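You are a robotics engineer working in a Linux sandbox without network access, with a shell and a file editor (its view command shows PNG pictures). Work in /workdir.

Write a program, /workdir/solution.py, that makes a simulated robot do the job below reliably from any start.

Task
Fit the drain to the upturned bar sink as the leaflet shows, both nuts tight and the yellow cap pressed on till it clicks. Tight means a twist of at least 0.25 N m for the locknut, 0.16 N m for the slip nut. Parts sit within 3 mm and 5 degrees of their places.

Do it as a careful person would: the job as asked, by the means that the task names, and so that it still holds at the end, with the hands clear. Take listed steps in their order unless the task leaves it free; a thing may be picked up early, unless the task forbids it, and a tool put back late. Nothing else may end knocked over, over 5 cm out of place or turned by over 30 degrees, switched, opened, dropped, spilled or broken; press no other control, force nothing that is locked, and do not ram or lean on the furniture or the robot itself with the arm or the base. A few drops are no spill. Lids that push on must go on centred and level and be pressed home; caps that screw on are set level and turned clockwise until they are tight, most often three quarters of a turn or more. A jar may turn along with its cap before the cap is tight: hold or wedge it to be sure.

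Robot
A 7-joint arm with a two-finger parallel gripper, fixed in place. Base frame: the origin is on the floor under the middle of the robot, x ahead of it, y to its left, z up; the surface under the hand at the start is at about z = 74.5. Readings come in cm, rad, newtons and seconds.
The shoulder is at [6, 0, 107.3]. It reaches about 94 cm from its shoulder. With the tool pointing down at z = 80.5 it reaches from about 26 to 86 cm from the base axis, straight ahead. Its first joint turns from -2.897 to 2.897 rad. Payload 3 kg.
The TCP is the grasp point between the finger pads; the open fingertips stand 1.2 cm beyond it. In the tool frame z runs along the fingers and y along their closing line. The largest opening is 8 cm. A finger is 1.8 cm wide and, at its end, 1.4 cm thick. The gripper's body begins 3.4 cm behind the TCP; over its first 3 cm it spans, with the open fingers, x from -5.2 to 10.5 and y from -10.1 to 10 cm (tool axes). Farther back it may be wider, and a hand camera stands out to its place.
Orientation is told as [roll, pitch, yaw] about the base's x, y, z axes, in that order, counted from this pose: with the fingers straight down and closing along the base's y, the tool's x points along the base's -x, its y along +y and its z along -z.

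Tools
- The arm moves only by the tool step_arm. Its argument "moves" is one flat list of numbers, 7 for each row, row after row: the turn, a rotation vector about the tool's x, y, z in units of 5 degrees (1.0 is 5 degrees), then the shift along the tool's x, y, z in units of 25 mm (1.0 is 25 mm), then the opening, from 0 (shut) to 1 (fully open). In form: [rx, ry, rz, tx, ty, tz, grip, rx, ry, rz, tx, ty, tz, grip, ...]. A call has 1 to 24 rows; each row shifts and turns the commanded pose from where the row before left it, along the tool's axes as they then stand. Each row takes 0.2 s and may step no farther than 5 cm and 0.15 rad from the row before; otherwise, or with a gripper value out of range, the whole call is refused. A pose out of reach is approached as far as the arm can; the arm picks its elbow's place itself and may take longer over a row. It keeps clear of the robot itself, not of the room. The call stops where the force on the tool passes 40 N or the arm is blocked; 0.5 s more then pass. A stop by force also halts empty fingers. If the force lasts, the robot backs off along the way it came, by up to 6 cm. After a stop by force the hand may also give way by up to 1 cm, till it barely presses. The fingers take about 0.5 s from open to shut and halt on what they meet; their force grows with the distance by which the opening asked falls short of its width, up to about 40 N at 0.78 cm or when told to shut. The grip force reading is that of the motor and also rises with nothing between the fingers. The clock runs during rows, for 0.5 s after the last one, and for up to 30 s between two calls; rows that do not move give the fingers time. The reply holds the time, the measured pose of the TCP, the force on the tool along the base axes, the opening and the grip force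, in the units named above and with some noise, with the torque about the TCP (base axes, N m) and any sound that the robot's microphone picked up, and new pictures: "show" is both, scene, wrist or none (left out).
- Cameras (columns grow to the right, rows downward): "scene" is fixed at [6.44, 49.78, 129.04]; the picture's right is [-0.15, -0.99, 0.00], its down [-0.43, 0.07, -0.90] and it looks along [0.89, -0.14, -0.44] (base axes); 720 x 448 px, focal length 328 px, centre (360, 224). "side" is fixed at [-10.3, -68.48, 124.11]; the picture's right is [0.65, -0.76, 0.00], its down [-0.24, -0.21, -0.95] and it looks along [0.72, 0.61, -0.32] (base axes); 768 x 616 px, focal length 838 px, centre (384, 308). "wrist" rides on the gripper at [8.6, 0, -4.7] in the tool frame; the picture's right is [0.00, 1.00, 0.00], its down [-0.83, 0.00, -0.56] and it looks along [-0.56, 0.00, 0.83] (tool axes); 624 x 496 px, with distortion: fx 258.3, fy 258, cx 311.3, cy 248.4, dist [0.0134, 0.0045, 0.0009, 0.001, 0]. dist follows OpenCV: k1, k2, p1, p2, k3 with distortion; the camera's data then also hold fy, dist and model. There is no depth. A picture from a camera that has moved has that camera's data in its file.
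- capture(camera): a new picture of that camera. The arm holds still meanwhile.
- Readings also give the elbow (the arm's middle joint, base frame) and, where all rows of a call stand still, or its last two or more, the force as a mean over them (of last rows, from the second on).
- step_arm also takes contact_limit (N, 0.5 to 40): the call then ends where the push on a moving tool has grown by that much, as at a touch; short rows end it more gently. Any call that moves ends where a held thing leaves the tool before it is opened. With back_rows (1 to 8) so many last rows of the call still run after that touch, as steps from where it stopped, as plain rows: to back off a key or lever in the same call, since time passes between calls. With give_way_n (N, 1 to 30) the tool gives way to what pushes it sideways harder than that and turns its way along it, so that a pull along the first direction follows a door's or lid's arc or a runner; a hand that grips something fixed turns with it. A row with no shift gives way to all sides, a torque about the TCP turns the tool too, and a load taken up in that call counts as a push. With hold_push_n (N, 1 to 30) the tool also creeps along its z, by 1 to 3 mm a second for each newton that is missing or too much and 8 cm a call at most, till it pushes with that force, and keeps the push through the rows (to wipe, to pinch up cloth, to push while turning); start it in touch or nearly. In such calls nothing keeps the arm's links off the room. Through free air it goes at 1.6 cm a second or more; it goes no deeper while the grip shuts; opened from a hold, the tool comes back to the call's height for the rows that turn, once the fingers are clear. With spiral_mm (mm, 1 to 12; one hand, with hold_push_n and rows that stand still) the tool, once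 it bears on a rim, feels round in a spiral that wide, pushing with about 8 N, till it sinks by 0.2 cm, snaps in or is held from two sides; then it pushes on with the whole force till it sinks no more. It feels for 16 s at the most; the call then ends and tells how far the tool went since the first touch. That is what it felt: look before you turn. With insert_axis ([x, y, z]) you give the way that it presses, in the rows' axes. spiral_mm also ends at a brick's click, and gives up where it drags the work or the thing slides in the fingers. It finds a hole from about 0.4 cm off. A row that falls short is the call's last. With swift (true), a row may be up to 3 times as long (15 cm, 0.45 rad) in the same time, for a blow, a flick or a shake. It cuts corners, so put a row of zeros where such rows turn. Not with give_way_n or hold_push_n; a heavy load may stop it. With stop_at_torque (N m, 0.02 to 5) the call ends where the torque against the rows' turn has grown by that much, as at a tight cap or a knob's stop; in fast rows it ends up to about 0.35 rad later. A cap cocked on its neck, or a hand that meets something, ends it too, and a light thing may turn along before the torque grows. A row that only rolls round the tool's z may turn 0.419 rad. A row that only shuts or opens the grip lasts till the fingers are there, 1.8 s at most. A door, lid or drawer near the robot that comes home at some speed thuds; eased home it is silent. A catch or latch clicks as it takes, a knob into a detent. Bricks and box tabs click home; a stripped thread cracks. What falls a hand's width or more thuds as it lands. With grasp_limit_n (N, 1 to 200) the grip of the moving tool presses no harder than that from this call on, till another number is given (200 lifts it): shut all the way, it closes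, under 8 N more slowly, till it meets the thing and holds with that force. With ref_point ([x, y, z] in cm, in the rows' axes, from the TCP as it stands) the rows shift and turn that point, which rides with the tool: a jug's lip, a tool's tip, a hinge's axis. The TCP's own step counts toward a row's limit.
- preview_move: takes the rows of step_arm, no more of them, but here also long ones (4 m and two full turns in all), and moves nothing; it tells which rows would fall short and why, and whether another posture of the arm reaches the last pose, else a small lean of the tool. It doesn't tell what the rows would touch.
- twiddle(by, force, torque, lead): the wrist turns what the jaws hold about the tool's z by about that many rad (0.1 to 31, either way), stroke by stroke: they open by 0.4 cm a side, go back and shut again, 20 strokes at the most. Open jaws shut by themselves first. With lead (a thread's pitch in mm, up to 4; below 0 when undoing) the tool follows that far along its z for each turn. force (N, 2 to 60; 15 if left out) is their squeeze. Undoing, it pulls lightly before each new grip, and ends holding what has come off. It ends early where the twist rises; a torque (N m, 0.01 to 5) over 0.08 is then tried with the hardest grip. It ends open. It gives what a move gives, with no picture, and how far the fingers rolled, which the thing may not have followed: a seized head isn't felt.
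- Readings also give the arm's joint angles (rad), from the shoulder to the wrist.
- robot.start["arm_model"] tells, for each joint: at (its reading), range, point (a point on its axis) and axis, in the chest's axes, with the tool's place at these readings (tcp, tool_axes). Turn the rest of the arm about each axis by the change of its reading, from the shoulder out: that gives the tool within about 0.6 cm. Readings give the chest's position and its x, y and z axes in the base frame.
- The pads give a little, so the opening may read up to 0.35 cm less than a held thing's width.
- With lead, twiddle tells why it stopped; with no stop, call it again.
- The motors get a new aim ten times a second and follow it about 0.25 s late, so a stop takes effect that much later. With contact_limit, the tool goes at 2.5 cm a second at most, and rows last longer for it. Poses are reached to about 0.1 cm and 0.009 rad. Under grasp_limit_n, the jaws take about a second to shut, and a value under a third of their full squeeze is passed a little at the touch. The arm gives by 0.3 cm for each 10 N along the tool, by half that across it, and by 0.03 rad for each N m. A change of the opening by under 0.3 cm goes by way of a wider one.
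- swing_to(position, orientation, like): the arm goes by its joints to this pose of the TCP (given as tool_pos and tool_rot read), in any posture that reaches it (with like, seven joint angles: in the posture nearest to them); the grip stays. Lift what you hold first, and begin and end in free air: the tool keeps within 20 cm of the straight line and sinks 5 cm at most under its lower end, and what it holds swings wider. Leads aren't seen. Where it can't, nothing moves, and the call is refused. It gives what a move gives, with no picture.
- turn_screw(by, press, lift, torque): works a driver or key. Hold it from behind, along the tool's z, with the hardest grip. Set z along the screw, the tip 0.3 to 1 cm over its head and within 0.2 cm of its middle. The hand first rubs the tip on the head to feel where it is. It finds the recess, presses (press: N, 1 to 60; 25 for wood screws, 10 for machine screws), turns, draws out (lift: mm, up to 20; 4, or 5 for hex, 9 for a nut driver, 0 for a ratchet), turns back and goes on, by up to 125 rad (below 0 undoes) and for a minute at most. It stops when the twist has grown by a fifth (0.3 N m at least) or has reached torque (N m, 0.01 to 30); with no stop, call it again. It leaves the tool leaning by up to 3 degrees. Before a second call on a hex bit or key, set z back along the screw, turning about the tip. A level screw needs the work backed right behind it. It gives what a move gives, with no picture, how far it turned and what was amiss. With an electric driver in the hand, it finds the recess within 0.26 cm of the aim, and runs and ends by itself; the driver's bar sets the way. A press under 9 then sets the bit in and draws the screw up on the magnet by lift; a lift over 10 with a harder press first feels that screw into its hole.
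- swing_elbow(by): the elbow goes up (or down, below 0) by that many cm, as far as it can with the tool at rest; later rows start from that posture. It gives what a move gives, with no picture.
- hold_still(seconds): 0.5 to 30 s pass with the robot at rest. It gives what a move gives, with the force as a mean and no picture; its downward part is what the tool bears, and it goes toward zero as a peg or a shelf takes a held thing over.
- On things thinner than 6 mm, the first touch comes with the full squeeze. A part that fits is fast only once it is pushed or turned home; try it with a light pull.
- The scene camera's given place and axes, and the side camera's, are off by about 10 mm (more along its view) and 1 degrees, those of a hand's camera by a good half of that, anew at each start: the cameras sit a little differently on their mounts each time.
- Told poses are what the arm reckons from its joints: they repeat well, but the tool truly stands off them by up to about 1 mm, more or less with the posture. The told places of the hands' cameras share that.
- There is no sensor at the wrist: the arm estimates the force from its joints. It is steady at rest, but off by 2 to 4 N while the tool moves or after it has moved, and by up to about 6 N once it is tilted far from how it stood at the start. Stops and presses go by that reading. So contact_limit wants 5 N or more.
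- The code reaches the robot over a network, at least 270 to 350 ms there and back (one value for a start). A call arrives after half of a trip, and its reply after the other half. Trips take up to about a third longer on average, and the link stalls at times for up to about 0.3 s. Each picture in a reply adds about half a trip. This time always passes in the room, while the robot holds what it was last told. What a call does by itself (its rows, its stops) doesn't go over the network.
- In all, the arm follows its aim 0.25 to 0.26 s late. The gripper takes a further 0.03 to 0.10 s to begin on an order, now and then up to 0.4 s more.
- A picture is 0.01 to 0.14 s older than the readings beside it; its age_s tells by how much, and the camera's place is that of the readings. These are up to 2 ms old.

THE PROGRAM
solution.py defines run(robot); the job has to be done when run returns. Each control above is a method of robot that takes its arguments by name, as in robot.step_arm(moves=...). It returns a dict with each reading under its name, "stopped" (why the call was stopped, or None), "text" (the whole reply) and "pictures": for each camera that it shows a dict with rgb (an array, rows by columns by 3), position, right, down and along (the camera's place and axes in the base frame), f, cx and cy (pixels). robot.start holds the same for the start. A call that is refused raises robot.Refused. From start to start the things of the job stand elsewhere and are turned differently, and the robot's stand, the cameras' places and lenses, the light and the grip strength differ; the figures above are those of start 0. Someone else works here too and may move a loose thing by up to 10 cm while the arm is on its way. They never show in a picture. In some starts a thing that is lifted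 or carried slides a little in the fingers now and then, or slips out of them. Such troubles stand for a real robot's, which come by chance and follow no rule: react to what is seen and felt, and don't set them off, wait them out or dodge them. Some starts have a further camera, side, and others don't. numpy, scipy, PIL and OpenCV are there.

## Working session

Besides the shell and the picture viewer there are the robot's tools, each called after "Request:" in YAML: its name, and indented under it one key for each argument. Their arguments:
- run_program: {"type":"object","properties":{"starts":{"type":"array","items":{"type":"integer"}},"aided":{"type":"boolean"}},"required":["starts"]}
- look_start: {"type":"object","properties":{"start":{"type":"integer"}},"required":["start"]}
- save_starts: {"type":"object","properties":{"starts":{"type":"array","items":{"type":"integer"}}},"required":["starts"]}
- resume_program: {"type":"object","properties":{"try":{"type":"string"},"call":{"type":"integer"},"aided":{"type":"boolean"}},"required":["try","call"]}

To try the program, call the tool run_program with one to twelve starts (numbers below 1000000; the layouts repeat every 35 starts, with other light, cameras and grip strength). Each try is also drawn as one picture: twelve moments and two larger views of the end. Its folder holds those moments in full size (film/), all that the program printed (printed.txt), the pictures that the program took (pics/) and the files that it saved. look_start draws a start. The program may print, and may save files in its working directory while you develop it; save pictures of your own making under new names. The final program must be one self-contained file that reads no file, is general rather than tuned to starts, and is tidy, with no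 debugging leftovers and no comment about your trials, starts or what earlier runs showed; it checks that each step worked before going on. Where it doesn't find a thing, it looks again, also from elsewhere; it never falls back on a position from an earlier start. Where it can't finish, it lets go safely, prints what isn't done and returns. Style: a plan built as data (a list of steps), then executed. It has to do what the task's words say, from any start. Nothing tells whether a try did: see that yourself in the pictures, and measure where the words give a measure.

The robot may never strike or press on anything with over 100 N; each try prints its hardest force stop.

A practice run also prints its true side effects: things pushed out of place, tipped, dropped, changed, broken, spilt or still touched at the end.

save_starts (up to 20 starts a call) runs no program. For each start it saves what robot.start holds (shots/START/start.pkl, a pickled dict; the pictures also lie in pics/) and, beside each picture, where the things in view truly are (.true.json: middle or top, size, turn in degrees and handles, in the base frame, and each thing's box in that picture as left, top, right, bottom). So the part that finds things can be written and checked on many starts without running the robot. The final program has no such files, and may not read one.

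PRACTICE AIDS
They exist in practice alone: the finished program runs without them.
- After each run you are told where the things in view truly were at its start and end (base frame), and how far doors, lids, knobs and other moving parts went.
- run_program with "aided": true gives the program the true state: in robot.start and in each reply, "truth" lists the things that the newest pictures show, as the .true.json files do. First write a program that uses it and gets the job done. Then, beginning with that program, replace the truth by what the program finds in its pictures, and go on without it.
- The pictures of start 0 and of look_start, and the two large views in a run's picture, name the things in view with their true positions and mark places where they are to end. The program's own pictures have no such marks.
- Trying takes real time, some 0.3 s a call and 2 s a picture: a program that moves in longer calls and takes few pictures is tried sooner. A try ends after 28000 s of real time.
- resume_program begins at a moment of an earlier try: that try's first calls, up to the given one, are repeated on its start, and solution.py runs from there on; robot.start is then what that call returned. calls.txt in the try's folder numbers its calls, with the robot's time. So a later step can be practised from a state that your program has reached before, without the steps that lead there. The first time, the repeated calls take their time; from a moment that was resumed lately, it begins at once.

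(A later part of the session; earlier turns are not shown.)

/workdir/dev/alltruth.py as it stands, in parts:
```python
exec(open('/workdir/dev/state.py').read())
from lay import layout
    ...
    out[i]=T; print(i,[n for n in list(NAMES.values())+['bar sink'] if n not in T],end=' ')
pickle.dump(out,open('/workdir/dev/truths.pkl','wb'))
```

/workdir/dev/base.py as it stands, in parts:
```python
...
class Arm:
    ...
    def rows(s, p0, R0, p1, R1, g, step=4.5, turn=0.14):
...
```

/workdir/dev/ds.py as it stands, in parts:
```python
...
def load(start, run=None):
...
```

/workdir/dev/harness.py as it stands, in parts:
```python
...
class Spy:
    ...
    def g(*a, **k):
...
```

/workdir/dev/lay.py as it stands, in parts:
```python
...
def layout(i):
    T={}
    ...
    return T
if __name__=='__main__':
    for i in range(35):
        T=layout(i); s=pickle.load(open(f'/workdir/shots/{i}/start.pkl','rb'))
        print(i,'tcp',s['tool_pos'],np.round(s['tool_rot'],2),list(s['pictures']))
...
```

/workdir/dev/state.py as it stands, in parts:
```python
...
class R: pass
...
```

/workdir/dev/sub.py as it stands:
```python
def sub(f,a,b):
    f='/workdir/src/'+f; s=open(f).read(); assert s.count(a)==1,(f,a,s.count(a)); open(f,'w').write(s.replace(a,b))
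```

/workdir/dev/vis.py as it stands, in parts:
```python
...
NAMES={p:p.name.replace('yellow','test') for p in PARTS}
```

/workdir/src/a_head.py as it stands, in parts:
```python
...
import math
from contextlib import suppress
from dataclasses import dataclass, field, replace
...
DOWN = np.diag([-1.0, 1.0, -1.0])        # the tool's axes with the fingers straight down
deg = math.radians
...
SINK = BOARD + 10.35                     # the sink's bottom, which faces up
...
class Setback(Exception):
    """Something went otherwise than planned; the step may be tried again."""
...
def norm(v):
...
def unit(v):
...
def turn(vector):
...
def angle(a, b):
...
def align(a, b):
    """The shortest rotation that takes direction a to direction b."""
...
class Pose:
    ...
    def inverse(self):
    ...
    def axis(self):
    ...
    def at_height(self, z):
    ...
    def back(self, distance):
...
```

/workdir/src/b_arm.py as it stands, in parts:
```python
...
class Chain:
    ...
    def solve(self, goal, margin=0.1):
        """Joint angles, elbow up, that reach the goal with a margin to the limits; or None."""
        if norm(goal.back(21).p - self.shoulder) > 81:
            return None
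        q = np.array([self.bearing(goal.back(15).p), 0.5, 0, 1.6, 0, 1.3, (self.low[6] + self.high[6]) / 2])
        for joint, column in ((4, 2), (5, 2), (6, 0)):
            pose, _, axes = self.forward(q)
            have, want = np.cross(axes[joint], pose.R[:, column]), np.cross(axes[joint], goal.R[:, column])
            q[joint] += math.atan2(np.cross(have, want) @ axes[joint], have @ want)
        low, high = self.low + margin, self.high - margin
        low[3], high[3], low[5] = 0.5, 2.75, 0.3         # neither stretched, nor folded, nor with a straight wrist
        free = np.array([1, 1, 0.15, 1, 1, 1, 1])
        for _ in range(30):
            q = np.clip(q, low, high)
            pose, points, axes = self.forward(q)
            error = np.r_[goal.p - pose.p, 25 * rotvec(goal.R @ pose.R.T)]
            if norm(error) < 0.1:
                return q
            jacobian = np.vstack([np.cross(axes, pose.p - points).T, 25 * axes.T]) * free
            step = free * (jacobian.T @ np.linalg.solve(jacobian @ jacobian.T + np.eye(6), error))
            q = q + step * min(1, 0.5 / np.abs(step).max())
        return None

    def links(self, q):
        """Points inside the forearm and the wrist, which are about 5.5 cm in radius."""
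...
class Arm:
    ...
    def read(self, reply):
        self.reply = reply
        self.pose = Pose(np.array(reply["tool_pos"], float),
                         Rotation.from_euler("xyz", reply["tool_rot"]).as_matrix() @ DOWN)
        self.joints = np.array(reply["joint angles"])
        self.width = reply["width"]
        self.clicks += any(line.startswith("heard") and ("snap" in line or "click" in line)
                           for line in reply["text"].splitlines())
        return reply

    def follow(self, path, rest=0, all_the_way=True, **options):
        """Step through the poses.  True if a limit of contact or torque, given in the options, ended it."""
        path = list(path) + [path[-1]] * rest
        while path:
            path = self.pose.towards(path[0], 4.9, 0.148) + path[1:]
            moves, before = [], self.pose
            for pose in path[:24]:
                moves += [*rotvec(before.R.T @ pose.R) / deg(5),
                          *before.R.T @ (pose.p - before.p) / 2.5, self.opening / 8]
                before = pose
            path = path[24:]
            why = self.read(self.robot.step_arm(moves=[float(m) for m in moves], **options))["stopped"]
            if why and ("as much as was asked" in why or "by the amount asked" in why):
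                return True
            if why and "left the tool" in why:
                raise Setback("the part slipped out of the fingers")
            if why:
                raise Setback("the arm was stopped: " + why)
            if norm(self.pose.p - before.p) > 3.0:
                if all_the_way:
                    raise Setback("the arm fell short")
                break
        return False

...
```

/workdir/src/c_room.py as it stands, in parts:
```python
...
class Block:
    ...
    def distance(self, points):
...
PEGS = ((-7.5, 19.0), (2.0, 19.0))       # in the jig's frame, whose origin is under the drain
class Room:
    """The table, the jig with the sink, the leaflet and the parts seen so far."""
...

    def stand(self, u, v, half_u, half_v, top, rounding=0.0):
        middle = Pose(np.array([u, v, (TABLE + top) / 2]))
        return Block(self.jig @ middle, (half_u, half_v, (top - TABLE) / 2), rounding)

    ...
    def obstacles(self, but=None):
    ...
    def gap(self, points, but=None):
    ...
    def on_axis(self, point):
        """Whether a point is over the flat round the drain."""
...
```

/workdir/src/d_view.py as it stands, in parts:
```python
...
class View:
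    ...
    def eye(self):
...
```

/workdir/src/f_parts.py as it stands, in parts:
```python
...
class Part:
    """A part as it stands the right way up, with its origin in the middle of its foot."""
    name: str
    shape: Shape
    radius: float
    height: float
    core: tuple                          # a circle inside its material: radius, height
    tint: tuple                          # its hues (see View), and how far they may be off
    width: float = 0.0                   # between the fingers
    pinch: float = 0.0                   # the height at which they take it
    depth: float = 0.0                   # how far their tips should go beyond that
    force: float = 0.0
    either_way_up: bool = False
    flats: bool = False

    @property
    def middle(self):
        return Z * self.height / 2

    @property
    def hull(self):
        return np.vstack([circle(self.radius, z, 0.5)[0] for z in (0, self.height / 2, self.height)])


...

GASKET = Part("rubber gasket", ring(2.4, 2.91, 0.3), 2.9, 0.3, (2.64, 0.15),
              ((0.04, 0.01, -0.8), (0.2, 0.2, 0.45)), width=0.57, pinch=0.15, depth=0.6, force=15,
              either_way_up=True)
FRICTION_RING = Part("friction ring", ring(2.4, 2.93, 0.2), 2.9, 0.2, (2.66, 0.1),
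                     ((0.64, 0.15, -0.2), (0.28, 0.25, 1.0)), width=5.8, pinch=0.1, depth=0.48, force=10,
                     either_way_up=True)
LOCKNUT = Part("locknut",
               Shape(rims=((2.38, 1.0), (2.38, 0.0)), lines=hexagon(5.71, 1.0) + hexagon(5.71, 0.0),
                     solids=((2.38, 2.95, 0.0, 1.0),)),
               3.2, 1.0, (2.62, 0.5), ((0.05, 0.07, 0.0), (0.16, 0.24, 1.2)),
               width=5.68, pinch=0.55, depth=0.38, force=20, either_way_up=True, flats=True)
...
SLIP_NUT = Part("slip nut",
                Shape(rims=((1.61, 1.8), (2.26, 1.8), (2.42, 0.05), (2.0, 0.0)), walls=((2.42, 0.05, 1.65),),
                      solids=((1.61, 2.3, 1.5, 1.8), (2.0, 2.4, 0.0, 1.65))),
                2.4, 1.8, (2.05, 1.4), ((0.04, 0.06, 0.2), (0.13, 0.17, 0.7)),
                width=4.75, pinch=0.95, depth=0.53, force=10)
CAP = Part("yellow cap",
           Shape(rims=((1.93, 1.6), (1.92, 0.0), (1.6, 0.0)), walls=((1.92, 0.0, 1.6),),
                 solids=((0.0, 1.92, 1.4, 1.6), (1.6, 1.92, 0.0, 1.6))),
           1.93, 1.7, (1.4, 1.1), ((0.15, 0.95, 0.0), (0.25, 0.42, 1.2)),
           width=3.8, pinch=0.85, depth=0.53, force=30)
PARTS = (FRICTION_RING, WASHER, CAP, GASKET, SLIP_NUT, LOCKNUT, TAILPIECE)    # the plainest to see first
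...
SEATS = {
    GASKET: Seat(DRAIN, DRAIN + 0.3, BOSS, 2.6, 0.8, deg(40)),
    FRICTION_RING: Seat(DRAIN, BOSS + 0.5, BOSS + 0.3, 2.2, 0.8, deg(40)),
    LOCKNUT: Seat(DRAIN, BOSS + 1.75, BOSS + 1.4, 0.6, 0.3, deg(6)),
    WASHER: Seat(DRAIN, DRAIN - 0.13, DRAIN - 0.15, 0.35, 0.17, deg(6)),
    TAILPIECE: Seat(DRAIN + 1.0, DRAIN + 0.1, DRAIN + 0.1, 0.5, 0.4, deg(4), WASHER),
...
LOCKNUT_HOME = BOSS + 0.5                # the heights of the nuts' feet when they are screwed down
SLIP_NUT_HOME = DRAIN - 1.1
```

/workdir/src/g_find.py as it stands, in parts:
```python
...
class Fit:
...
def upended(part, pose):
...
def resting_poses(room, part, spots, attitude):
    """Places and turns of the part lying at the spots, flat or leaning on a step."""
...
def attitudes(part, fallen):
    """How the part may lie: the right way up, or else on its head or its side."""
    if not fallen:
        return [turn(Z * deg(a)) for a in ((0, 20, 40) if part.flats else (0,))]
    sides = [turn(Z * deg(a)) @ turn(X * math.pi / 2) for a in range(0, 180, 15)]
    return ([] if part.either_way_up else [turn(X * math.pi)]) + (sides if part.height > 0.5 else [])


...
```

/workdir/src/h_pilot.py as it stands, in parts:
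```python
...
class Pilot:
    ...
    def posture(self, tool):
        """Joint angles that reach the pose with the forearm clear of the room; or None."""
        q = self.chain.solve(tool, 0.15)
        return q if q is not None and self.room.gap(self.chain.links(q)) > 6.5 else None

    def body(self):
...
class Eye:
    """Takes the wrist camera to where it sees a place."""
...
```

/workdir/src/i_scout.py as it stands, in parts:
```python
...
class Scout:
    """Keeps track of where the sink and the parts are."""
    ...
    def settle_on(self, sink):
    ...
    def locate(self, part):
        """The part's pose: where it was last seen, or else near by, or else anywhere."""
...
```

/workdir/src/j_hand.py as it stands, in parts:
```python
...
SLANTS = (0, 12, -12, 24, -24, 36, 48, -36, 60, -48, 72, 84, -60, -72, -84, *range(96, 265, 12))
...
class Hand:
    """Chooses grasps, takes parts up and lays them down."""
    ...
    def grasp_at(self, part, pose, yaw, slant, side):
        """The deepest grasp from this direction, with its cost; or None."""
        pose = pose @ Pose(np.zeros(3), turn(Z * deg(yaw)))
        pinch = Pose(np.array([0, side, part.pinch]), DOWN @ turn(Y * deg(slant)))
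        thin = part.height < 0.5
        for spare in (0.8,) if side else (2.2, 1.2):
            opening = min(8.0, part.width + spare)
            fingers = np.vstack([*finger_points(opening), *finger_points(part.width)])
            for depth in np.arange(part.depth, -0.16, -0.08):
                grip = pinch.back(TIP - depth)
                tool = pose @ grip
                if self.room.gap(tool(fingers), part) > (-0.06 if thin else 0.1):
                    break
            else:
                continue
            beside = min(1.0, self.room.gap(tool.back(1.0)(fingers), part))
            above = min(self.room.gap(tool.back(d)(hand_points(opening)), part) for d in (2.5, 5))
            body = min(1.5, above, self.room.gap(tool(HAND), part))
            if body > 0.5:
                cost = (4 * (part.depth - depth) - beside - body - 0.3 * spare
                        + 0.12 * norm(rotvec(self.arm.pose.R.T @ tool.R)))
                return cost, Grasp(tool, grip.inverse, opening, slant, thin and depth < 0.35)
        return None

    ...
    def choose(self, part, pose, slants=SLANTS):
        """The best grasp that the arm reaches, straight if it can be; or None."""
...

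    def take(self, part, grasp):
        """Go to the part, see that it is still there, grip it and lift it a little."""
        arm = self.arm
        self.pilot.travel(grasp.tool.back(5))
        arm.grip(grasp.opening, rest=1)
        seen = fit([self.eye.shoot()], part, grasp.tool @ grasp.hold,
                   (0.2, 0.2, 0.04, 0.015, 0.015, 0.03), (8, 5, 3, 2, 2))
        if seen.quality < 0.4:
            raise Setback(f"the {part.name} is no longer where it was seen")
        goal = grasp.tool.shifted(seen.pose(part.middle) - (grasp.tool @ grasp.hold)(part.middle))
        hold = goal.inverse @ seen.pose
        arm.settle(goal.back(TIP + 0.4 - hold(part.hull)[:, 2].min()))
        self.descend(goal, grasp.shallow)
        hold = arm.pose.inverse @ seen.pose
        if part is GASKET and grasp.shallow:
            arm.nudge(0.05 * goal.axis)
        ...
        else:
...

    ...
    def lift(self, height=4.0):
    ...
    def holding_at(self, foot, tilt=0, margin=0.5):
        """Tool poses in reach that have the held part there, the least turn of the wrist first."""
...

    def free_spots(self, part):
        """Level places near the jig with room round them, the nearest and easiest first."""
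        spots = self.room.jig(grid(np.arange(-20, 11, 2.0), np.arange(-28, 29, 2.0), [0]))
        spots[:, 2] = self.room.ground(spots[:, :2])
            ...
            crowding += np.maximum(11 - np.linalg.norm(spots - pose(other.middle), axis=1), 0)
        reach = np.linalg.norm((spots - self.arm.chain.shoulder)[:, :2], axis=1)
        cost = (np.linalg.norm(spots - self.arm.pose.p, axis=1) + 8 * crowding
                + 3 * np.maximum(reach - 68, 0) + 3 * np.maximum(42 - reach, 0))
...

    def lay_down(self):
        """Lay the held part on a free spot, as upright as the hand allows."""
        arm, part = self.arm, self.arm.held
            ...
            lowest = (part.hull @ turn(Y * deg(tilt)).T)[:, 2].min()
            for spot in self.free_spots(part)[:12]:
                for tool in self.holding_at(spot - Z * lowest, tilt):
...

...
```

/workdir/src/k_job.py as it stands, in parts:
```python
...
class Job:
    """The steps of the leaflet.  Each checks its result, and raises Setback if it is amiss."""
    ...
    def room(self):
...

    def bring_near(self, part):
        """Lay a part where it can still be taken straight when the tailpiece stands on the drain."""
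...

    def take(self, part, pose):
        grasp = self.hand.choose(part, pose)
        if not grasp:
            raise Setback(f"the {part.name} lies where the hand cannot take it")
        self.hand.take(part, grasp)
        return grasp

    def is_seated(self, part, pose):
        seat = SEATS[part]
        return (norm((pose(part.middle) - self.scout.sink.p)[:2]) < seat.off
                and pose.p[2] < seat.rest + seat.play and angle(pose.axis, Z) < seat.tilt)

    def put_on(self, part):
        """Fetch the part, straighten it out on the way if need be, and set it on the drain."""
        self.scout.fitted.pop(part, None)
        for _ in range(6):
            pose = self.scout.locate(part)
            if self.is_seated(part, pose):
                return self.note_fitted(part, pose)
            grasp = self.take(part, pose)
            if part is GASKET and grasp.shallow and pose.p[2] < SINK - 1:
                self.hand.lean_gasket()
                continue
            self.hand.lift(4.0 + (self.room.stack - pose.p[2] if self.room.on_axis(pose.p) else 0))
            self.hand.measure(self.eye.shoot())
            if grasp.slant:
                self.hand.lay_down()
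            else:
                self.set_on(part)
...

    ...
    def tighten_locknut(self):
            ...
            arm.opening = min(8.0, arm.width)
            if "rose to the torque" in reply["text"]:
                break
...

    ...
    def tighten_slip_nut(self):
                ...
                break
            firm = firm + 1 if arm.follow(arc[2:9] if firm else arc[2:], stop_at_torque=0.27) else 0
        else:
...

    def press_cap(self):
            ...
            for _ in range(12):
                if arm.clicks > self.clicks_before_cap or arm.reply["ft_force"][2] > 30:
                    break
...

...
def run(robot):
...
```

```bash
cd /workdir/dev; python3 - <<'E'
from sub import sub
sub('j_hand.py','else (2.2, 1.2):','else (2.2, 1.2, 0.7):')
sub('j_hand.py','''    def take(self, part, grasp):
''','''    def way_to(self, part, pose):
        """The best grasp, and the neighbour that has to go first to make room for it; each may be None."""
        others = {other: place for other, place in self.room.parts.items()
                  if other is not part and not other.thin and norm(place.p - pose.p) < 20}
        for slants in ((0,), SLANTS):
            for other in (None, *sorted(others, key=lambda other: norm(others[other].p - pose.p))):
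                with self.room.supposing(without=[other]):
                    grasp = self.choose(part, pose, slants)
                if grasp and (not other or self.choose(other, others[other], slants)):
                    return grasp, other
        return None, None

    def take(self, part, grasp):
''')
sub('j_hand.py','''        thin = part.height < 0.5
''','')
sub('j_hand.py','(-0.06 if thin else 0.1)','(-0.06 if part.thin else 0.1)')
sub('j_hand.py','slant, thin and depth < 0.35','slant, part.thin and depth < 0.35')
sub('g_find.py','(sides if part.height > 0.5 else [])','([] if part.thin else sides)')
sub('f_parts.py','''    @property
    def hull(self):''','''    @property
    def thin(self):
        return self.height < 0.5

    @property
    def hull(self):''')
sub('c_room.py','''    def stand(self, u, v,''','''    @contextmanager
    def supposing(self, without, stack=None):
        """The room as it will be with some parts gone, and with more fitted."""
        before = self.parts, self.stack
        self.parts = {part: pose for part, pose in self.parts.items() if part not in without}
        self.stack = stack or self.stack
        try:
            yield
        finally:
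            self.parts, self.stack = before

    def stand(self, u, v,''')
sub('a_head.py','from contextlib import suppress','from contextlib import contextmanager, suppress')
sub('j_hand.py','''    def free_spots(self, part):
        """Level places near the jig with room round them, the nearest and easiest first."""
''','''    def free_spots(self, part, for_grasp=None):
        """Level places near the jig with room round them, the nearest and easiest first."""
''')
sub('j_hand.py','''        reach = np.linalg.norm((spots - self.arm.chain.shoulder)[:, :2], axis=1)
''','''        for point in (for_grasp.tool.back(d).p for d in (0, 6, 12)) if for_grasp else ():
            crowding += np.maximum(14 - np.linalg.norm(spots - point, axis=1), 0)
        reach = np.linalg.norm((spots - self.arm.chain.shoulder)[:, :2], axis=1)
''')
sub('j_hand.py','''    def lay_down(self):
        """Lay the held part on a free spot, as upright as the hand allows."""''','''    def lay_down(self, for_grasp=None):
        """Lay the held part on a free spot, as upright as the hand allows, and out of that grasp's way."""''')
sub('j_hand.py','self.free_spots(part)[:12]','self.free_spots(part, for_grasp)[:12]')
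s=open('../src/k_job.py').read()
a=s.index('    def bring_near(self, part):'); b=s.index('    def is_seated(')
s=s[:a]+'''    def take(self, part, pose):
        """Take the part and return the grasp; or None, after laying aside a neighbour that was in the way."""
        grasp, neighbour = self.hand.way_to(part, pose)
        if not grasp:
            raise Setback(f"the {part.name} lies where the hand cannot take it")
        if not neighbour:
            self.hand.take(part, grasp)
            return grasp
        its_grasp = self.hand.choose(neighbour, self.scout.locate(neighbour))
        if its_grasp:
            self.hand.take(neighbour, its_grasp)
            self.hand.lift()
            self.hand.lay_down(for_grasp=grasp)
        return None

    def bring_near(self, part):
        """Lay a part where it can still be taken straight when the tailpiece stands on the drain."""
        for _ in range(3):
            pose = self.room.parts.get(part) or self.scout.locate(part)
            with self.room.supposing(without=PARTS, stack=SEATS[CAP].entry):
                if self.hand.choose(part, pose if pose.axis[2] > 0 else upended(part, pose), slants=(0,)):
                    return
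            pose = self.scout.locate(part)
            if self.hand.way_to(part, pose)[0] and self.take(part, pose):
                self.hand.lift()
                self.hand.lay_down()

'''+s[b:]
open('../src/k_job.py','w').write(s)
sub('k_job.py','''            grasp = self.take(part, pose)
            if part is GASKET''','''            grasp = self.take(part, pose)
            if not grasp:
                continue
            if part is GASKET''')
sub('k_job.py','''        for _ in range(6):
            pose = self.scout.locate(part)''','''        for _ in range(8):
            pose = self.scout.locate(part)''')
E
cat > mock.py <<'E'
# kinematic mock of the robot: tests the planning only.  usage: mock.py layout[:seed] ...
exec(open('/workdir/dev/state.py').read())
import builtins, traceback
TR=pickle.load(open('/workdir/dev/truths.pkl','rb'))
M={}
def print(*a,**k):
    if not str(a[0]).startswith('Done'): M['log'].append('['+' '.join(map(str,a))+']')
class FakeView:
    def __init__(s,tool,eye): s.tool=tool; s.eye=tool@eye.mount; s.screen=None
    def blank(s,p): pass
Eye.shoot=lambda s:(M.update(pics=M['pics']+1),FakeView(s.arm.pose,s))[1]
def fit(views,part,guess,*a):
    if M['job'].arm.held is part or part not in M['true']: return Fit(guess,.9,100)
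    t=M['true'][part]; return Fit(guess,.9 if norm(t(part.middle)-guess(part.middle))<1.5 else .1,100)
def fit_widely(views,part,guesses):
    t=M['true'][part]; return Fit(t if min(norm(t(part.middle)-g(part.middle)) for g in guesses)<1.5 else guesses[0],.9,100)
grounded=lambda v,r,p,f:f
def candidates(views,room,part,spots):
    t=M['true'][part]; return [Fit(t,.9,100)] if np.linalg.norm(spots-t(part.middle)[:2],axis=1).min()<1 else []
def find_sink(s): s.settle_on(M['sink'])
Scout.find_sink=find_sink; Scout.sink_in=lambda s,v:s.sink
def rest(room,part,xy,att):
    spots=np.array([xy,[xy[0]+60,xy[1]]]); p,R=resting_poses(room,part,spots,att); return Pose(p[0],R[0])
_let=Hand.let_go
def let_go(h,**k):
    part=h.arm.held; p=h.arm.pose@h.arm.hold
    if h.room.on_axis(p.p): p=Pose(p.at_height(SEATS[part].rest).p,align(p.axis,Z)@p.R)
    elif part is GASKET:
        c=h.room.jig([*PEGS[0],0]); d=(p.p-c)*[1,1,0]
        p=Pose(p.at_height(76.25).p,turn(np.cross(Z,unit(d))*deg(11))@align(p.axis,Z)@p.R) if norm(d)<5 else rest(h.room,part,p.p[:2],np.eye(3))
    else:
        tilt=math.degrees(angle(p.axis,Z)); M['log'].append('laid %s t%.0f'%(h.room.jig.inverse(p.p)[:2].round(),tilt))
        lim=math.degrees(math.atan2(part.radius,part.height/2))
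        up=Z if tilt<lim else -Z if tilt>180-lim else unit(p.axis*[1,1,0])
        p=rest(h.room,part,p(part.middle)[:2],align(p.axis,up)@p.R)
    M['true'][part]=p; _let(h,**k)
Hand.let_go=let_go
_take=Hand.take
def take(h,part,g):
    M['taking']=part; M['log'].append(part.name.split()[0 if part in(SLIP_NUT,FRICTION_RING) else -1][:4]+(f'/{g.slant}' if g.slant else '')+('s' if g.shallow else '')+('n' if g.opening-part.width<.75 else '')); _take(h,part,g)
Hand.take=take
class Robot:
    class Refused(Exception): pass
    def __init__(s,start): s.start=start; s.r=dict(start); s.pose=None; s.t=0
    def reply(s,**k):
        s.t+=.85; return {**s.r,'tool_pos':s.pose.p,'tool_rot':Rotation.from_matrix(s.pose.R@DOWN).as_euler('xyz'),'width':s.w,'stopped':None,'text':'','ft_force':[0,0,0],**k}
    def step_arm(s,moves,**k):
        job=M['job']; s.pose=s.pose or job.arm.pose; rows=np.array(moves).reshape(-1,7); s.t+=.2*len(rows)
        for n,r in enumerate(rows):
            s.pose=s.pose@Pose(r[3:6]*2.5,turn(r[:3]*deg(5)))
            if np.abs(r[:6]).max()>.5 and n%2==0:
                q=job.arm.chain.solve(s.pose,0)
                if q is None: M['noik']+=1
        s.w=max(rows[-1,6]*8,0 if not M.get('taking') else M['taking'].width if rows[-1,6]<.06 else 0)
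        if 'stop_at_torque' in k: M['true'][SLIP_NUT]=M['true'][SLIP_NUT].at_height(SLIP_NUT_HOME); return s.reply(stopped='by the amount asked')
        return s.reply(text='heard: snap' if M.get('taking') is CAP and CAP in job.scout.fitted else '')
    def twiddle(s,**k): M['true'][LOCKNUT]=M['true'][LOCKNUT].at_height(LOCKNUT_HOME); return s.reply(text='rose to the torque')
_init=Job.__init__
def init(j,r): _init(j,r); M['job']=j
Job.__init__=init
def setup(i,seed):
    T=TR[i]; g=T['rubber gasket']; Rj=turn(Z*deg(g['yaw']+90)); jig=Pose((np.array(g['centre'])-Rj@[-7.5,19,0])*[1,1,0],Rj); room=Room(jig); true={}
    rnd=np.random.default_rng(seed*100+i)
    for part in PARTS:
        t=T[NAMES[part]]; att=turn(Z*deg(t['yaw']))
        if t['tilt']>60: att=turn(Z*rnd.uniform(0,6.28))@turn(X*math.pi/2)
        true[part]=rest(room,part,t['centre'][:2],att) if not part.thin else Pose(np.array(t['centre'])-part.middle)
    note=''
    if seed:
        part=PARTS[rnd.integers(7)]; fallen=seed>=10
        for _ in range(200):
            xy=true[part](part.middle)[:2]+turn(Z*rnd.uniform(0,6.28))[:2,0]*rnd.uniform(5,10)
            if fallen: xy=jig([rnd.uniform(-20,18),rnd.uniform(-34,34),0])[:2]
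            opts=attitudes(part,True) if fallen else []
            att=(opts[0] if rnd.uniform()<.5 else opts[rnd.integers(len(opts))]) if opts else turn(Z*rnd.uniform(0,6.28))
            p=rest(room,part,xy,att); room.parts={k:v for k,v in true.items() if k is not part}
            if (fallen or p.p[2]<78) and min(b.distance(p(part.hull)).min() for b in room.obstacles())>.3 and norm(xy-[6,0])<82 and angle(p.axis,att[:,2])<deg(30): break
        true[part]=p; note=f'<{part.name} {jig.inverse(p(part.middle)).round()} t{math.degrees(angle(p.axis,Z)):.0f}>'
    M.clear(); M.update(log=[note],true=true,sink=jig.at_height(SINK),pics=0,noik=0)
if __name__=='__main__':
  for a in sys.argv[1:]:
    i,seed=map(int,(a+':0').split(':')[:2]); setup(i,seed); t0=time.process_time()
    r=Robot(pickle.load(open(f'/workdir/shots/{i}/start.pkl','rb')))
    try: run(r)
    except Exception: M['log'].append(traceback.format_exc())
    log=[x for k,x in enumerate(M['log']) if k==0 or x!=M['log'][k-1]]
    builtins.print(a,' '.join(log).replace('gasks gask fric lock wash tail slip cap','.')[:700],f"| {r.t:.0f}s pics {M['pics']} noik {M['noik']} cpu {time.process_time()-t0:.0f}",flush=True)
E
cd ..
export OMP_NUM_THREADS=1 OPENBLAS_NUM_THREADS=1; (timeout 560 python3 dev/mock.py $(seq 0 2 34) > /tmp/m0.txt &  timeout 560 python3 dev/mock.py $(seq 1 2 34) > /tmp/m1.txt; wait); sort -n /tmp/m0.txt /tmp/m1.txt
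```

```text
0  slip/12 laid [-18. -16.] t0 slip/12 laid [-18. -16.] t0 slip/12 laid [-18. -16.] t0 gasks gask fric [Setback (put the locknut on): there is no clear way for the hand] [Giving up: there is no clear way for the hand] [Not done: put the locknut on; tighten the locknut; put the flanged washer on; stand the tailpiece on; put the slip nut on; tighten the slip nut; put the cap on; press the cap till it clicks; take the hand clear] | 250s pics 35 noik 0 cpu 13
1  slip/24 laid [-20.  -8.] t0 slip/12 laid [-20.  -8.] t0 slip/12 laid [-20.  -8.] t0 cap/36 laid [ -2. -20.] t0 [Setback (put the rubber gasket on): there is no clear way for the hand] [Giving up: there is no clear way for the hand] [Not done: put the rubber gasket on; have the gasket lie flat; put the friction ring on; have the friction ring lie flat; put the locknut on; tighten the locknut; put the flanged washer on; stand the tailpiece on; put the slip nut on; tighten the slip nut; put the cap on; press the cap till it clicks; take the hand clear] | 165s pics 22 noik 0 cpu 13
2  slip/12n laid [ -8. -22.] t0 . | 483s pics 70 noik 0 cpu 12
3  slip/48 laid [-18. -16.] t12 gasks gask fric lock wash tail slip [Setback (put the cap on): there is no clear way for the hand] [Giving up: there is no clear way for the hand] [Not done: put the cap on; press the cap till it clicks; take the hand clear] | 471s pics 60 noik 2 cpu 15
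4  gasks gask frics [Setback (put the locknut on): the locknut lies where the hand cannot take it] [Giving up: the locknut lies where the hand cannot take it] [Not done: put the locknut on; tighten the locknut; put the flanged washer on; stand the tailpiece on; put the slip nut on; tighten the slip nut; put the cap on; press the cap till it clicks; take the hand clear] | 201s pics 39 noik 0 cpu 11
5  slip/36 [Setback (have the slip nut within reach): there is no clear way for the hand] slip/36 [Setback (have the slip nut within reach): there is no clear way for the hand] slip/36 [Setback (have the slip nut within reach): there is no clear way for the hand] slip/36 [Setback (have the slip nut within reach): there is no clear way for the hand] slip/36 [Setback (have the slip nut within reach): there is no clear way for the hand] slip/36 [Setback (have the slip nut within reach): there is no clear way for the hand] slip/36 [Setback (have the slip nut within reach): there is no clear way for the hand] slip/36 [Setback (have the slip nut within reach): there is no clear way for the hand] [Gi | 242s pics 22 noik 0 cpu 36
6  gasks gask fric lock/12 laid [-20.  14.] t0 lock wash/12 laid [-20. -14.] t0 wash tail [Setback (put the slip nut on): the slip nut lies where the hand cannot take it] [Giving up: the slip nut lies where the hand cannot take it] [Not done: put the slip nut on; tighten the slip nut; put the cap on; press the cap till it clicks; take the hand clear] | 434s pics 79 noik 0 cpu 52
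7  slip/12 laid [-20. -28.] t0 gasks gask fric lock wash/12 laid [-10. -18.] t0 wash tail/12 laid [-20. -10.] t0 tail slip cap | 517s pics 80 noik 0 cpu 12
8  cap/-12 laid [ -8. -20.] t0 gasks gask fric lock wash tail/36 laid [-18. -28.] t0 tail [Setback (put the slip nut on): the slip nut lies where the hand cannot take it] [Giving up: the slip nut lies where the hand cannot take it] [Not done: put the slip nut on; tighten the slip nut; put the cap on; press the cap till it clicks; take the hand clear] | 539s pics 78 noik 0 cpu 81
9  cap/12 laid [ -8. -18.] t0 . | 493s pics 70 noik 0 cpu 10
10  . | 431s pics 66 noik 0 cpu 9
11  slip/36 [Setback (have the slip nut within reach): there is no clear way for the hand] slip/36 [Setback (have the slip nut within reach): there is no clear way for the hand] slip/36 [Setback (have the slip nut within reach): there is no clear way for the hand] slip/36 [Setback (have the slip nut within reach): there is no clear way for the hand] slip/36 [Setback (have the slip nut within reach): there is no clear way for the hand] slip/36 [Setback (have the slip nut within reach): there is no clear way for the hand] slip/36 [Setback (have the slip nut within reach): there is no clear way for the hand] slip/36 [Setback (have the slip nut within reach): there is no clear way for the hand] [Gi | 111s pics 22 noik 0 cpu 39
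12  slip/24 laid [-20.  -6.] t0 slip/12 laid [-20.  -6.] t0 slip/12 laid [-20.  -6.] t0 gasks gask fric lock wash tail [Setback (put the slip nut on): there is no clear way for the hand] [Giving up: there is no clear way for the hand] [Not done: put the slip nut on; tighten the slip nut; put the cap on; press the cap till it clicks; take the hand clear] | 404s pics 59 noik 2 cpu 16
13  gasks gask fric lock wash/12 laid [-18. -22.] t0 wash/12 laid [-18. -22.] t0 wash/12 laid [-18. -22.] t0 wash/12 laid [-18. -22.] t0 wash/12 laid [-18. -22.] t0 wash/12 laid [-18. -22.] t0 wash/12 laid [-18. -22.] t0 wash/12 laid [-18. -22.] t0 [Setback (put the flanged washer on): the flanged washer does not come to sit in its place] wash/12 laid [-18. -22.] t0 wash/12 laid [-18. -22.] t0 wash/12 laid [-18. -22.] t0 wash/12 laid [-18. -22.] t0 wash/12 laid [-18. -22.] t0 wash/12 laid [-18. -22.] t0 wash/12 laid [-18. -22.] t0 wash/12 laid [-18. -22.] t0 [Setback (put the flanged washer on): the flanged washer does not come to sit in its place] wash/12 laid [-18. -22.] t0 wash/12 laid [-18. | 2136s pics 353 noik 0 cpu 68
14  cap/12 laid [ -0. -22.] t0 gasks gask fric lock [Setback (put the flanged washer on): there is no clear way for the hand] [Giving up: there is no clear way for the hand] [Not done: put the flanged washer on; stand the tailpiece on; put the slip nut on; tighten the slip nut; put the cap on; press the cap till it clicks; take the hand clear] | 250s pics 45 noik 0 cpu 9
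15  gasks gask fric lock wash tail slip [Setback (put the slip nut on): there is no clear way for the hand] [Giving up: there is no clear way for the hand] [Not done: put the slip nut on; tighten the slip nut; put the cap on; press the cap till it clicks; take the hand clear] | 336s pics 60 noik 0 cpu 11
16  cap/12 laid [ -0. -26.] t0 gasks gask fric/12 laid [-18.  20.] t0 frics lock wash tail slip [Setback (put the cap on): there is no clear way for the hand] [Giving up: there is no clear way for the hand] [Not done: put the cap on; press the cap till it clicks; take the hand clear] | 464s pics 65 noik 0 cpu 14
17  . | 437s pics 66 noik 4 cpu 9
18  slip/12 laid [-18. -16.] t0 cap/12 laid [  6. -20.] t0 [Setback (put the rubber gasket on): there is no clear way for the hand] [Giving up: there is no clear way for the hand] [Not done: put the rubber gasket on; have the gasket lie flat; put the friction ring on; have the friction ring lie flat; put the locknut on; tighten the locknut; put the flanged washer on; stand the tailpiece on; put the slip nut on; tighten the slip nut; put the cap on; press the cap till it clicks; take the hand clear] | 117s pics 14 noik 0 cpu 10
19  tail laid [-18. -28.] t0 slip/12 laid [  2. -26.] t0 gasks gask fric lock wash/48 laid [-20.  -4.] t12 wash/12 laid [-20.  -4.] t0 wash/12 laid [-20.  -4.] t0 wash/12 laid [-20.  -4.] t0 wash/12 laid [-20.  -4.] t0 wash/12 laid [-20.  -4.] t0 wash/12 laid [-20.  -4.] t0 wash/12 laid [-20.  -4.] t0 [Setback (put the flanged washer on): the flanged washer does not come to sit in its place] wash/12 laid [-20.  -4.] t0 wash/12 laid [-20.  -4.] t0 wash/12 laid [-20.  -4.] t0 wash/12 laid [-20.  -4.] t0 wash/12 laid [-20.  -4.] t0 wash/12 laid [-20.  -4.] t0 wash/12 laid [-20.  -4.] t0 wash/12 laid [-20.  -4.]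 t0 [Setback (put the flanged washer on): the flanged washer does not come to sit in its | 2392s pics 363 noik 0 cpu 91
20  slip/12 laid [-18. -20.] t0 cap/36 laid [ -6. -20.] t0 gasks gask fric lock/12n laid [-20.  28.] t0 lock wash tail slip cap | 537s pics 79 noik 0 cpu 14
21  cap/24 laid [-20. -14.] t0 cap/12 laid [-20. -14.] t0 cap/12 laid [-20. -14.] t0 gasks gask/12 ./12 laid [-20. -16.] t0 cap/12 laid [-20. -16.] t0 cap/12 laid [-20. -16.] t0 cap/12 laid [-20. -16.] t0 cap/12 laid [-20. -16.] t0 cap/12 laid [-20. -16.] t0 cap/12 laid [-20. -16.] t0 cap/12 laid [-20. -16.] t0 [Setback (put the cap on): the yellow cap does not come to sit in its place] cap/12 laid [-20. -16.] t0 cap/12 laid [-20. -16.] t0 cap/12 laid [-20. -16.] t0 cap/12 laid [-20. -16.] t0 cap/12 laid [-20. -16.] t0 cap/12 laid [-20. -16.] t0 cap/12 laid [-20. -16.] t0 cap/12 laid [-20. -16.] t0 [Setback (put the cap on): the yellow cap does not come to sit in its place] cap/12 laid [-20. -1 | 2252s pics 396 noik 1 cpu 61
22  cap/-24 laid [ -4. -26.] t0 gasks gask fric lock wash/12 laid [-20. -12.] t0 wash/12 laid [-20. -12.] t0 wash/12 laid [-20. -12.] t0 wash/12 laid [-20. -12.] t0 wash/12 laid [-20. -12.] t0 wash/12 laid [-20. -12.] t0 wash/12 laid [-20. -12.] t0 wash/12 laid [-20. -12.] t0 [Setback (put the flanged washer on): the flanged washer does not come to sit in its place] wash/12 laid [-20. -12.] t0 wash/12 laid [-20. -12.] t0 wash/12 laid [-20. -12.] t0 wash/12 laid [-20. -12.] t0 wash/12 laid [-20. -12.] t0 wash/12 laid [-20. -12.] t0 wash/12 laid [-20. -12.] t0 wash/12 laid [-20. -12.] t0 [Setback (put the flanged washer on): the flanged washer does not come to sit in its place] wash/12 laid [-20. | 2393s pics 357 noik 0 cpu 94
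23  slip/24 laid [-20.  -6.] t0 slip/12 laid [-20.  -6.] t0 slip/12 laid [-20.  -6.] t0 gasks gask fric lock wash tail slip/12 laid [-20.  -6.] t0 slip/12 laid [-20.  -6.] t0 slip/12 laid [-20.  -6.] t0 slip/12 laid [-20.  -6.] t0 slip/12 laid [-20.  -6.] t0 slip/12 laid [-20.  -6.] t0 slip/12 laid [-20.  -6.] t0 slip/12 laid [-20.  -6.] t0 [Setback (put the slip nut on): the slip nut does not come to sit in its place] slip/12 laid [-20.  -6.] t0 slip/12 laid [-20.  -6.] t0 slip/12 laid [-20.  -6.] t0 slip/12 laid [-20.  -6.] t0 slip/12 laid [-20.  -6.] t0 slip/12 laid [-20.  -6.] t0 slip/12 laid [-20.  -6.] t0 slip/12 laid [-20.  -6.] t0 [Setback (put the slip nut on): the slip nut does not co | 2410s pics 379 noik 0 cpu 65
24  cap/24 laid [ -2. -26.] t0 gasks gask fric lock wash/-12 laid [-18. -16.] t0 wash tail slip cap | 526s pics 75 noik 0 cpu 12
25  cap/-12 laid [ -0. -18.] t0 gasks gask fric lock/12 laid [-20.  12.] t0 lock wash/36 laid [-20.  -4.] t0 wash/12 laid [-20.  -4.] t0 wash/12 laid [-20.  -4.] t0 wash/12 laid [-20.  -4.] t0 wash/12 laid [-20.  -4.] t0 wash/12 laid [-20.  -4.] t0 wash/12 laid [-20.  -4.] t0 wash/12 laid [-20.  -4.] t0 [Setback (put the flanged washer on): the flanged washer does not come to sit in its place] wash/12 laid [-20.  -4.] t0 wash/12 laid [-20.  -4.] t0 wash/12 laid [-20.  -4.] t0 wash/12 laid [-20.  -4.] t0 wash/12 laid [-20.  -4.] t0 wash/12 laid [-20.  -4.] t0 wash/12 laid [-20.  -4.] t0 wash/12 laid [-20.  -4.] t0 [Setback (put the flanged washer on): the flanged washer does not come to sit in i | 2393s pics 362 noik 0 cpu 71
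26  cap/12 laid [-18. -24.] t0 cap/12 laid [-18. -24.] t0 cap/12 laid [-18. -24.] t0 gasks gask fric lock wash tail/12 laid [-20. -12.] t0 tail/12 laid [-20. -12.] t0 tail/12 laid [-20. -12.] t0 tail/12 laid [-20. -12.] t0 tail/12 laid [-20. -12.] t0 tail/12 laid [-20. -12.] t0 tail/12 laid [-20. -12.] t0 tail/12 laid [-20. -12.] t0 [Setback (stand the tailpiece on): the tailpiece does not come to sit in its place] tail/12 laid [-20. -12.] t0 tail/12 laid [-20. -12.] t0 tail/12 laid [-20. -12.] t0 tail/12 laid [-20. -12.] t0 tail/12 laid [-20. -12.] t0 tail/12 laid [-20. -12.] t0 tail/12 laid [-20. -12.] t0 tail/12 laid [-20. -12.] t0 [Setback (stand the tailpiece on): the tailpiece does not co | 2107s pics 372 noik 0 cpu 81
27  gasks gask fric lock wash tail slip [Setback (put the cap on): there is no clear way for the hand] [Giving up: there is no clear way for the hand] [Not done: put the cap on; press the cap till it clicks; take the hand clear] | 385s pics 56 noik 0 cpu 9
28  gasks gask fric lock/12 laid [-20.  16.] t0 lock/12 laid [-20.  16.] t0 lock/12 laid [-20.  16.] t0 lock/12 laid [-20.  16.] t0 lock/12 laid [-20.  16.] t0 lock/12 laid [-20.  16.] t0 lock/12 laid [-20.  16.] t0 lock/12 laid [-20.  16.] t0 [Setback (put the locknut on): the locknut does not come to sit in its place] lock/12 laid [-20.  16.] t0 lock/12 laid [-20.  16.] t0 lock/12 laid [-20.  16.] t0 lock/12 laid [-20.  16.] t0 lock/12 laid [-20.  16.] t0 lock/12 laid [-20.  16.] t0 lock/12 laid [-20.  16.] t0 lock/12 laid [-20.  16.] t0 [Setback (put the locknut on): the locknut does not come to sit in its place] lock/12 laid [-20.  16.] t0 lock/12 laid [-20.  16.] t0 lock/12 laid [-20.  16. | 1847s pics 343 noik 0 cpu 30
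29  cap/12 laid [-18. -16.] t0 cap/12 laid [-18. -16.] t0 [Setback (have the cap within reach): there is no clear way for the hand] [Giving up: there is no clear way for the hand] [Not done: have the cap within reach; put the rubber gasket on; have the gasket lie flat; put the friction ring on; have the friction ring lie flat; put the locknut on; tighten the locknut; put the flanged washer on; stand the tailpiece on; put the slip nut on; tighten the slip nut; put the cap on; press the cap till it clicks; take the hand clear] | 136s pics 22 noik 0 cpu 10
30  slip/12 laid [ -8. -20.] t0 cap/-24 laid [-20.  -8.] t0 gasks gask fric lock wash/12 laid [-18. -28.] t0 wash [Setback (stand the tailpiece on): the tailpiece lies where the hand cannot take it] [Giving up: the tailpiece lies where the hand cannot take it] [Not done: stand the tailpiece on; put the slip nut on; tighten the slip nut; put the cap on; press the cap till it clicks; take the hand clear] | 430s pics 69 noik 0 cpu 27
32  slip/36 [Setback (have the slip nut within reach): there is no clear way for the hand] slip/36 [Setback (have the slip nut within reach): there is no clear way for the hand] slip/36 [Setback (have the slip nut within reach): there is no clear way for the hand] slip/36 [Setback (have the slip nut within reach): there is no clear way for the hand] slip/36 [Setback (have the slip nut within reach): there is no clear way for the hand] slip/36 [Setback (have the slip nut within reach): there is no clear way for the hand] slip/36 [Setback (have the slip nut within reach): there is no clear way for the hand] slip/36 [Setback (have the slip nut within reach): there is no clear way for the hand] [Gi | 111s pics 22 noik 0 cpu 43
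```

```bash
cd /workdir/dev; python3 - <<'E'
from sub import sub
sub('b_arm.py','''        low[3], high[3], low[5] = 0.5, 2.75, 0.3         # neither stretched, nor folded, nor with a straight wrist
''','''        low[3] = 0.5                     # the elbow is straight just under this
''')
sub('h_pilot.py','''        """Joint angles that reach the pose with the forearm clear of the room; or None."""
        q = self.chain.solve(tool, 0.15)
        return q if q is not None and self.room.gap(self.chain.links(q)) > 6.5 else None
''','''        """Joint angles that reach the pose with the wrist at ease and the forearm clear of the room; or None."""
        q = self.chain.solve(tool, 0.15)
        at_ease = q is not None and q[3] < 2.8 and (q[5] > 0.5 or q[5] > -0.15 and abs(q[4]) < 1.2)
        return q if at_ease and self.room.gap(self.chain.links(q)) > 6.5 else None
''')
sub('j_hand.py','''            for spot in self.free_spots(part, for_grasp)[:12]:
                for tool in self.holding_at(spot - Z * lowest, tilt):
''','''            for spot in self.free_spots(part, for_grasp)[:40]:
                for tool in self.holding_at(spot - Z * lowest, tilt) if self.is_handy(part, Pose(spot)) else ():
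''')
sub('j_hand.py','''    def way_to(self, part, pose):''','''    def is_handy(self, part, pose):
        """Whether the part, alone there, can be taken straight even when the tailpiece stands on the drain."""
        with self.room.supposing(without=PARTS, stack=SEATS[CAP].entry):
            return self.choose(part, pose, slants=(0,)) is not None

    def way_to(self, part, pose):''')
sub('k_job.py','''            with self.room.supposing(without=PARTS, stack=SEATS[CAP].entry):
                if self.hand.choose(part, pose if pose.axis[2] > 0 else upended(part, pose), slants=(0,)):
                    return
''','''            if self.hand.is_handy(part, pose if pose.axis[2] > 0 else upended(part, pose)):
                return
''')
E
cd ..; sed -i "s/^class FakeView:/TRIES=2\nclass FakeView:/; s/M\['log'\].append('\['+' '.join(map(str,a))+'\]')/M['log'].append('['+' '.join(map(str,a))[:75]+']') if str(a[0])[:3] not in ('Not','Giv') else M['log'].append('FAIL')/" dev/mock.py
cat > dev/mk <<'E'
#!/bin/bash
# dev/mk args...: run the mock on two cores
cd /workdir; export OMP_NUM_THREADS=1 OPENBLAS_NUM_THREADS=1
printf '%s\n' "$@" | timeout 570 xargs -P2 -n3 python3 dev/mock.py > /tmp/mock.txt; sort -n /tmp/mock.txt | cut -c1-${W:-330}
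E
chmod +x dev/mk; dev/mk $(seq 0 34)
```

```text
0  . | 436s pics 66 noik 0 cpu 9
1  cap/36 laid [ -2. -20.] t0 gasks gask fric lock wash tail/-60 laid [-18. -28.] t12 tail slip cap | 520s pics 75 noik 2 cpu 15
2  slip/12n laid [ -8. -22.] t0 . | 483s pics 70 noik 0 cpu 13
3  slip/48 laid [-20. -16.] t12 . | 497s pics 70 noik 0 cpu 13
4  gasks gask frics [Setback (put the locknut on): the locknut lies where the hand cannot take i] FAIL | 146s pics 27 noik 0 cpu 5
5  . | 436s pics 66 noik 0 cpu 9
6  gasks gask fric lock tail laid [-20. -28.] t0 wash/24 laid [-18. -16.] t0 wash tail slip/48 laid [ -8. -22.] t12 slip cap | 555s pics 88 noik 0 cpu 35
7  gasks gask fric lock wash/12 laid [-10. -18.] t0 wash tail/12 laid [-20. -10.] t0 tail slip cap | 480s pics 76 noik 0 cpu 10
8  cap/-12 laid [ -8. -20.] t0 gasks gask fric lock wash tail/36 laid [-18. -28.] t0 tail [Setback (put the slip nut on): the slip nut lies where the hand cannot take] FAIL | 404s pics 66 noik 0 cpu 65
9  cap/12 laid [ -8. -18.] t0 . | 486s pics 70 noik 0 cpu 11
10  . | 430s pics 66 noik 0 cpu 10
11  slip/48 laid [-20.   6.] t12 . | 447s pics 70 noik 0 cpu 14
12  gasks gask fric lock wash/12 laid [-18. -20.] t0 wash tail slip cap | 472s pics 71 noik 0 cpu 10
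13  gasks gask fric lock wash/12 laid [-18. -22.] t0 wash tail slip cap | 454s pics 71 noik 0 cpu 10
14  cap/12 laid [ -0. -22.] t0 . | 453s pics 70 noik 0 cpu 11
15  . | 422s pics 66 noik 0 cpu 8
16  cap/12 laid [ -0. -26.] t0 gasks gask fric/12 laid [-18.  20.] t0 frics lock wash tail slip cap | 500s pics 75 noik 0 cpu 13
17  . | 433s pics 66 noik 0 cpu 8
18  cap/12 laid [  6. -20.] t0 gasks gask fric [Setback (put the locknut on): the locknut lies where the hand cannot take i] FAIL | 182s pics 31 noik 0 cpu 7
19  tail laid [-18. -28.] t0 slip/12 laid [  2. -26.] t0 gasks gask fric lock wash/-12 laid [-20.  -4.] t0 wash tail slip cap | 541s pics 81 noik 0 cpu 21
20  cap/36 laid [ -4. -20.] t0 gasks gask fric lock/12n laid [-20.  28.] t0 lock wash tail slip cap | 505s pics 75 noik 0 cpu 11
21  . | 443s pics 66 noik 0 cpu 9
22  cap/-24 laid [ -4. -26.] t0 . | 488s pics 70 noik 0 cpu 14
23  . | 442s pics 66 noik 0 cpu 9
24  cap/24 laid [ -2. -26.] t0 gasks gask fric lock wash/-12 laid [-18. -16.] t0 wash tail slip cap | 532s pics 75 noik 0 cpu 12
25  cap/-12 laid [ -0. -18.] t0 gasks gask fric lock wash/-12 laid [-20.  -4.] t0 wash tail slip cap | 510s pics 75 noik 0 cpu 15
26  . | 450s pics 66 noik 0 cpu 9
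27  . | 417s pics 66 noik 0 cpu 8
28  . | 470s pics 66 noik 0 cpu 10
29  cap/12 laid [-18. -16.] t0 . | 456s pics 70 noik 0 cpu 11
30  slip/12 laid [ -8. -20.] t0 cap/-12 laid [-20.  -8.] t0 gasks gask fric lock wash/12 laid [-18. -28.] t0 wash [Setback (stand the tailpiece on): the tailpiece lies where the hand cannot ] FAIL | 361s pics 57 noik 0 cpu 16
31  gasks gask fric lock wash/12 laid [-20.  14.] t0 wash tail/60 laid [-18. -16.] t0 tail slip cap | 524s pics 76 noik 0 cpu 11
32  . | 436s pics 66 noik 0 cpu 9
33  gasks gask fric lock wash tail/12 laid [ -2. -22.] t0 tail slip cap | 462s pics 71 noik 0 cpu 10
34  . | 423s pics 66 noik 0 cpu 9
```

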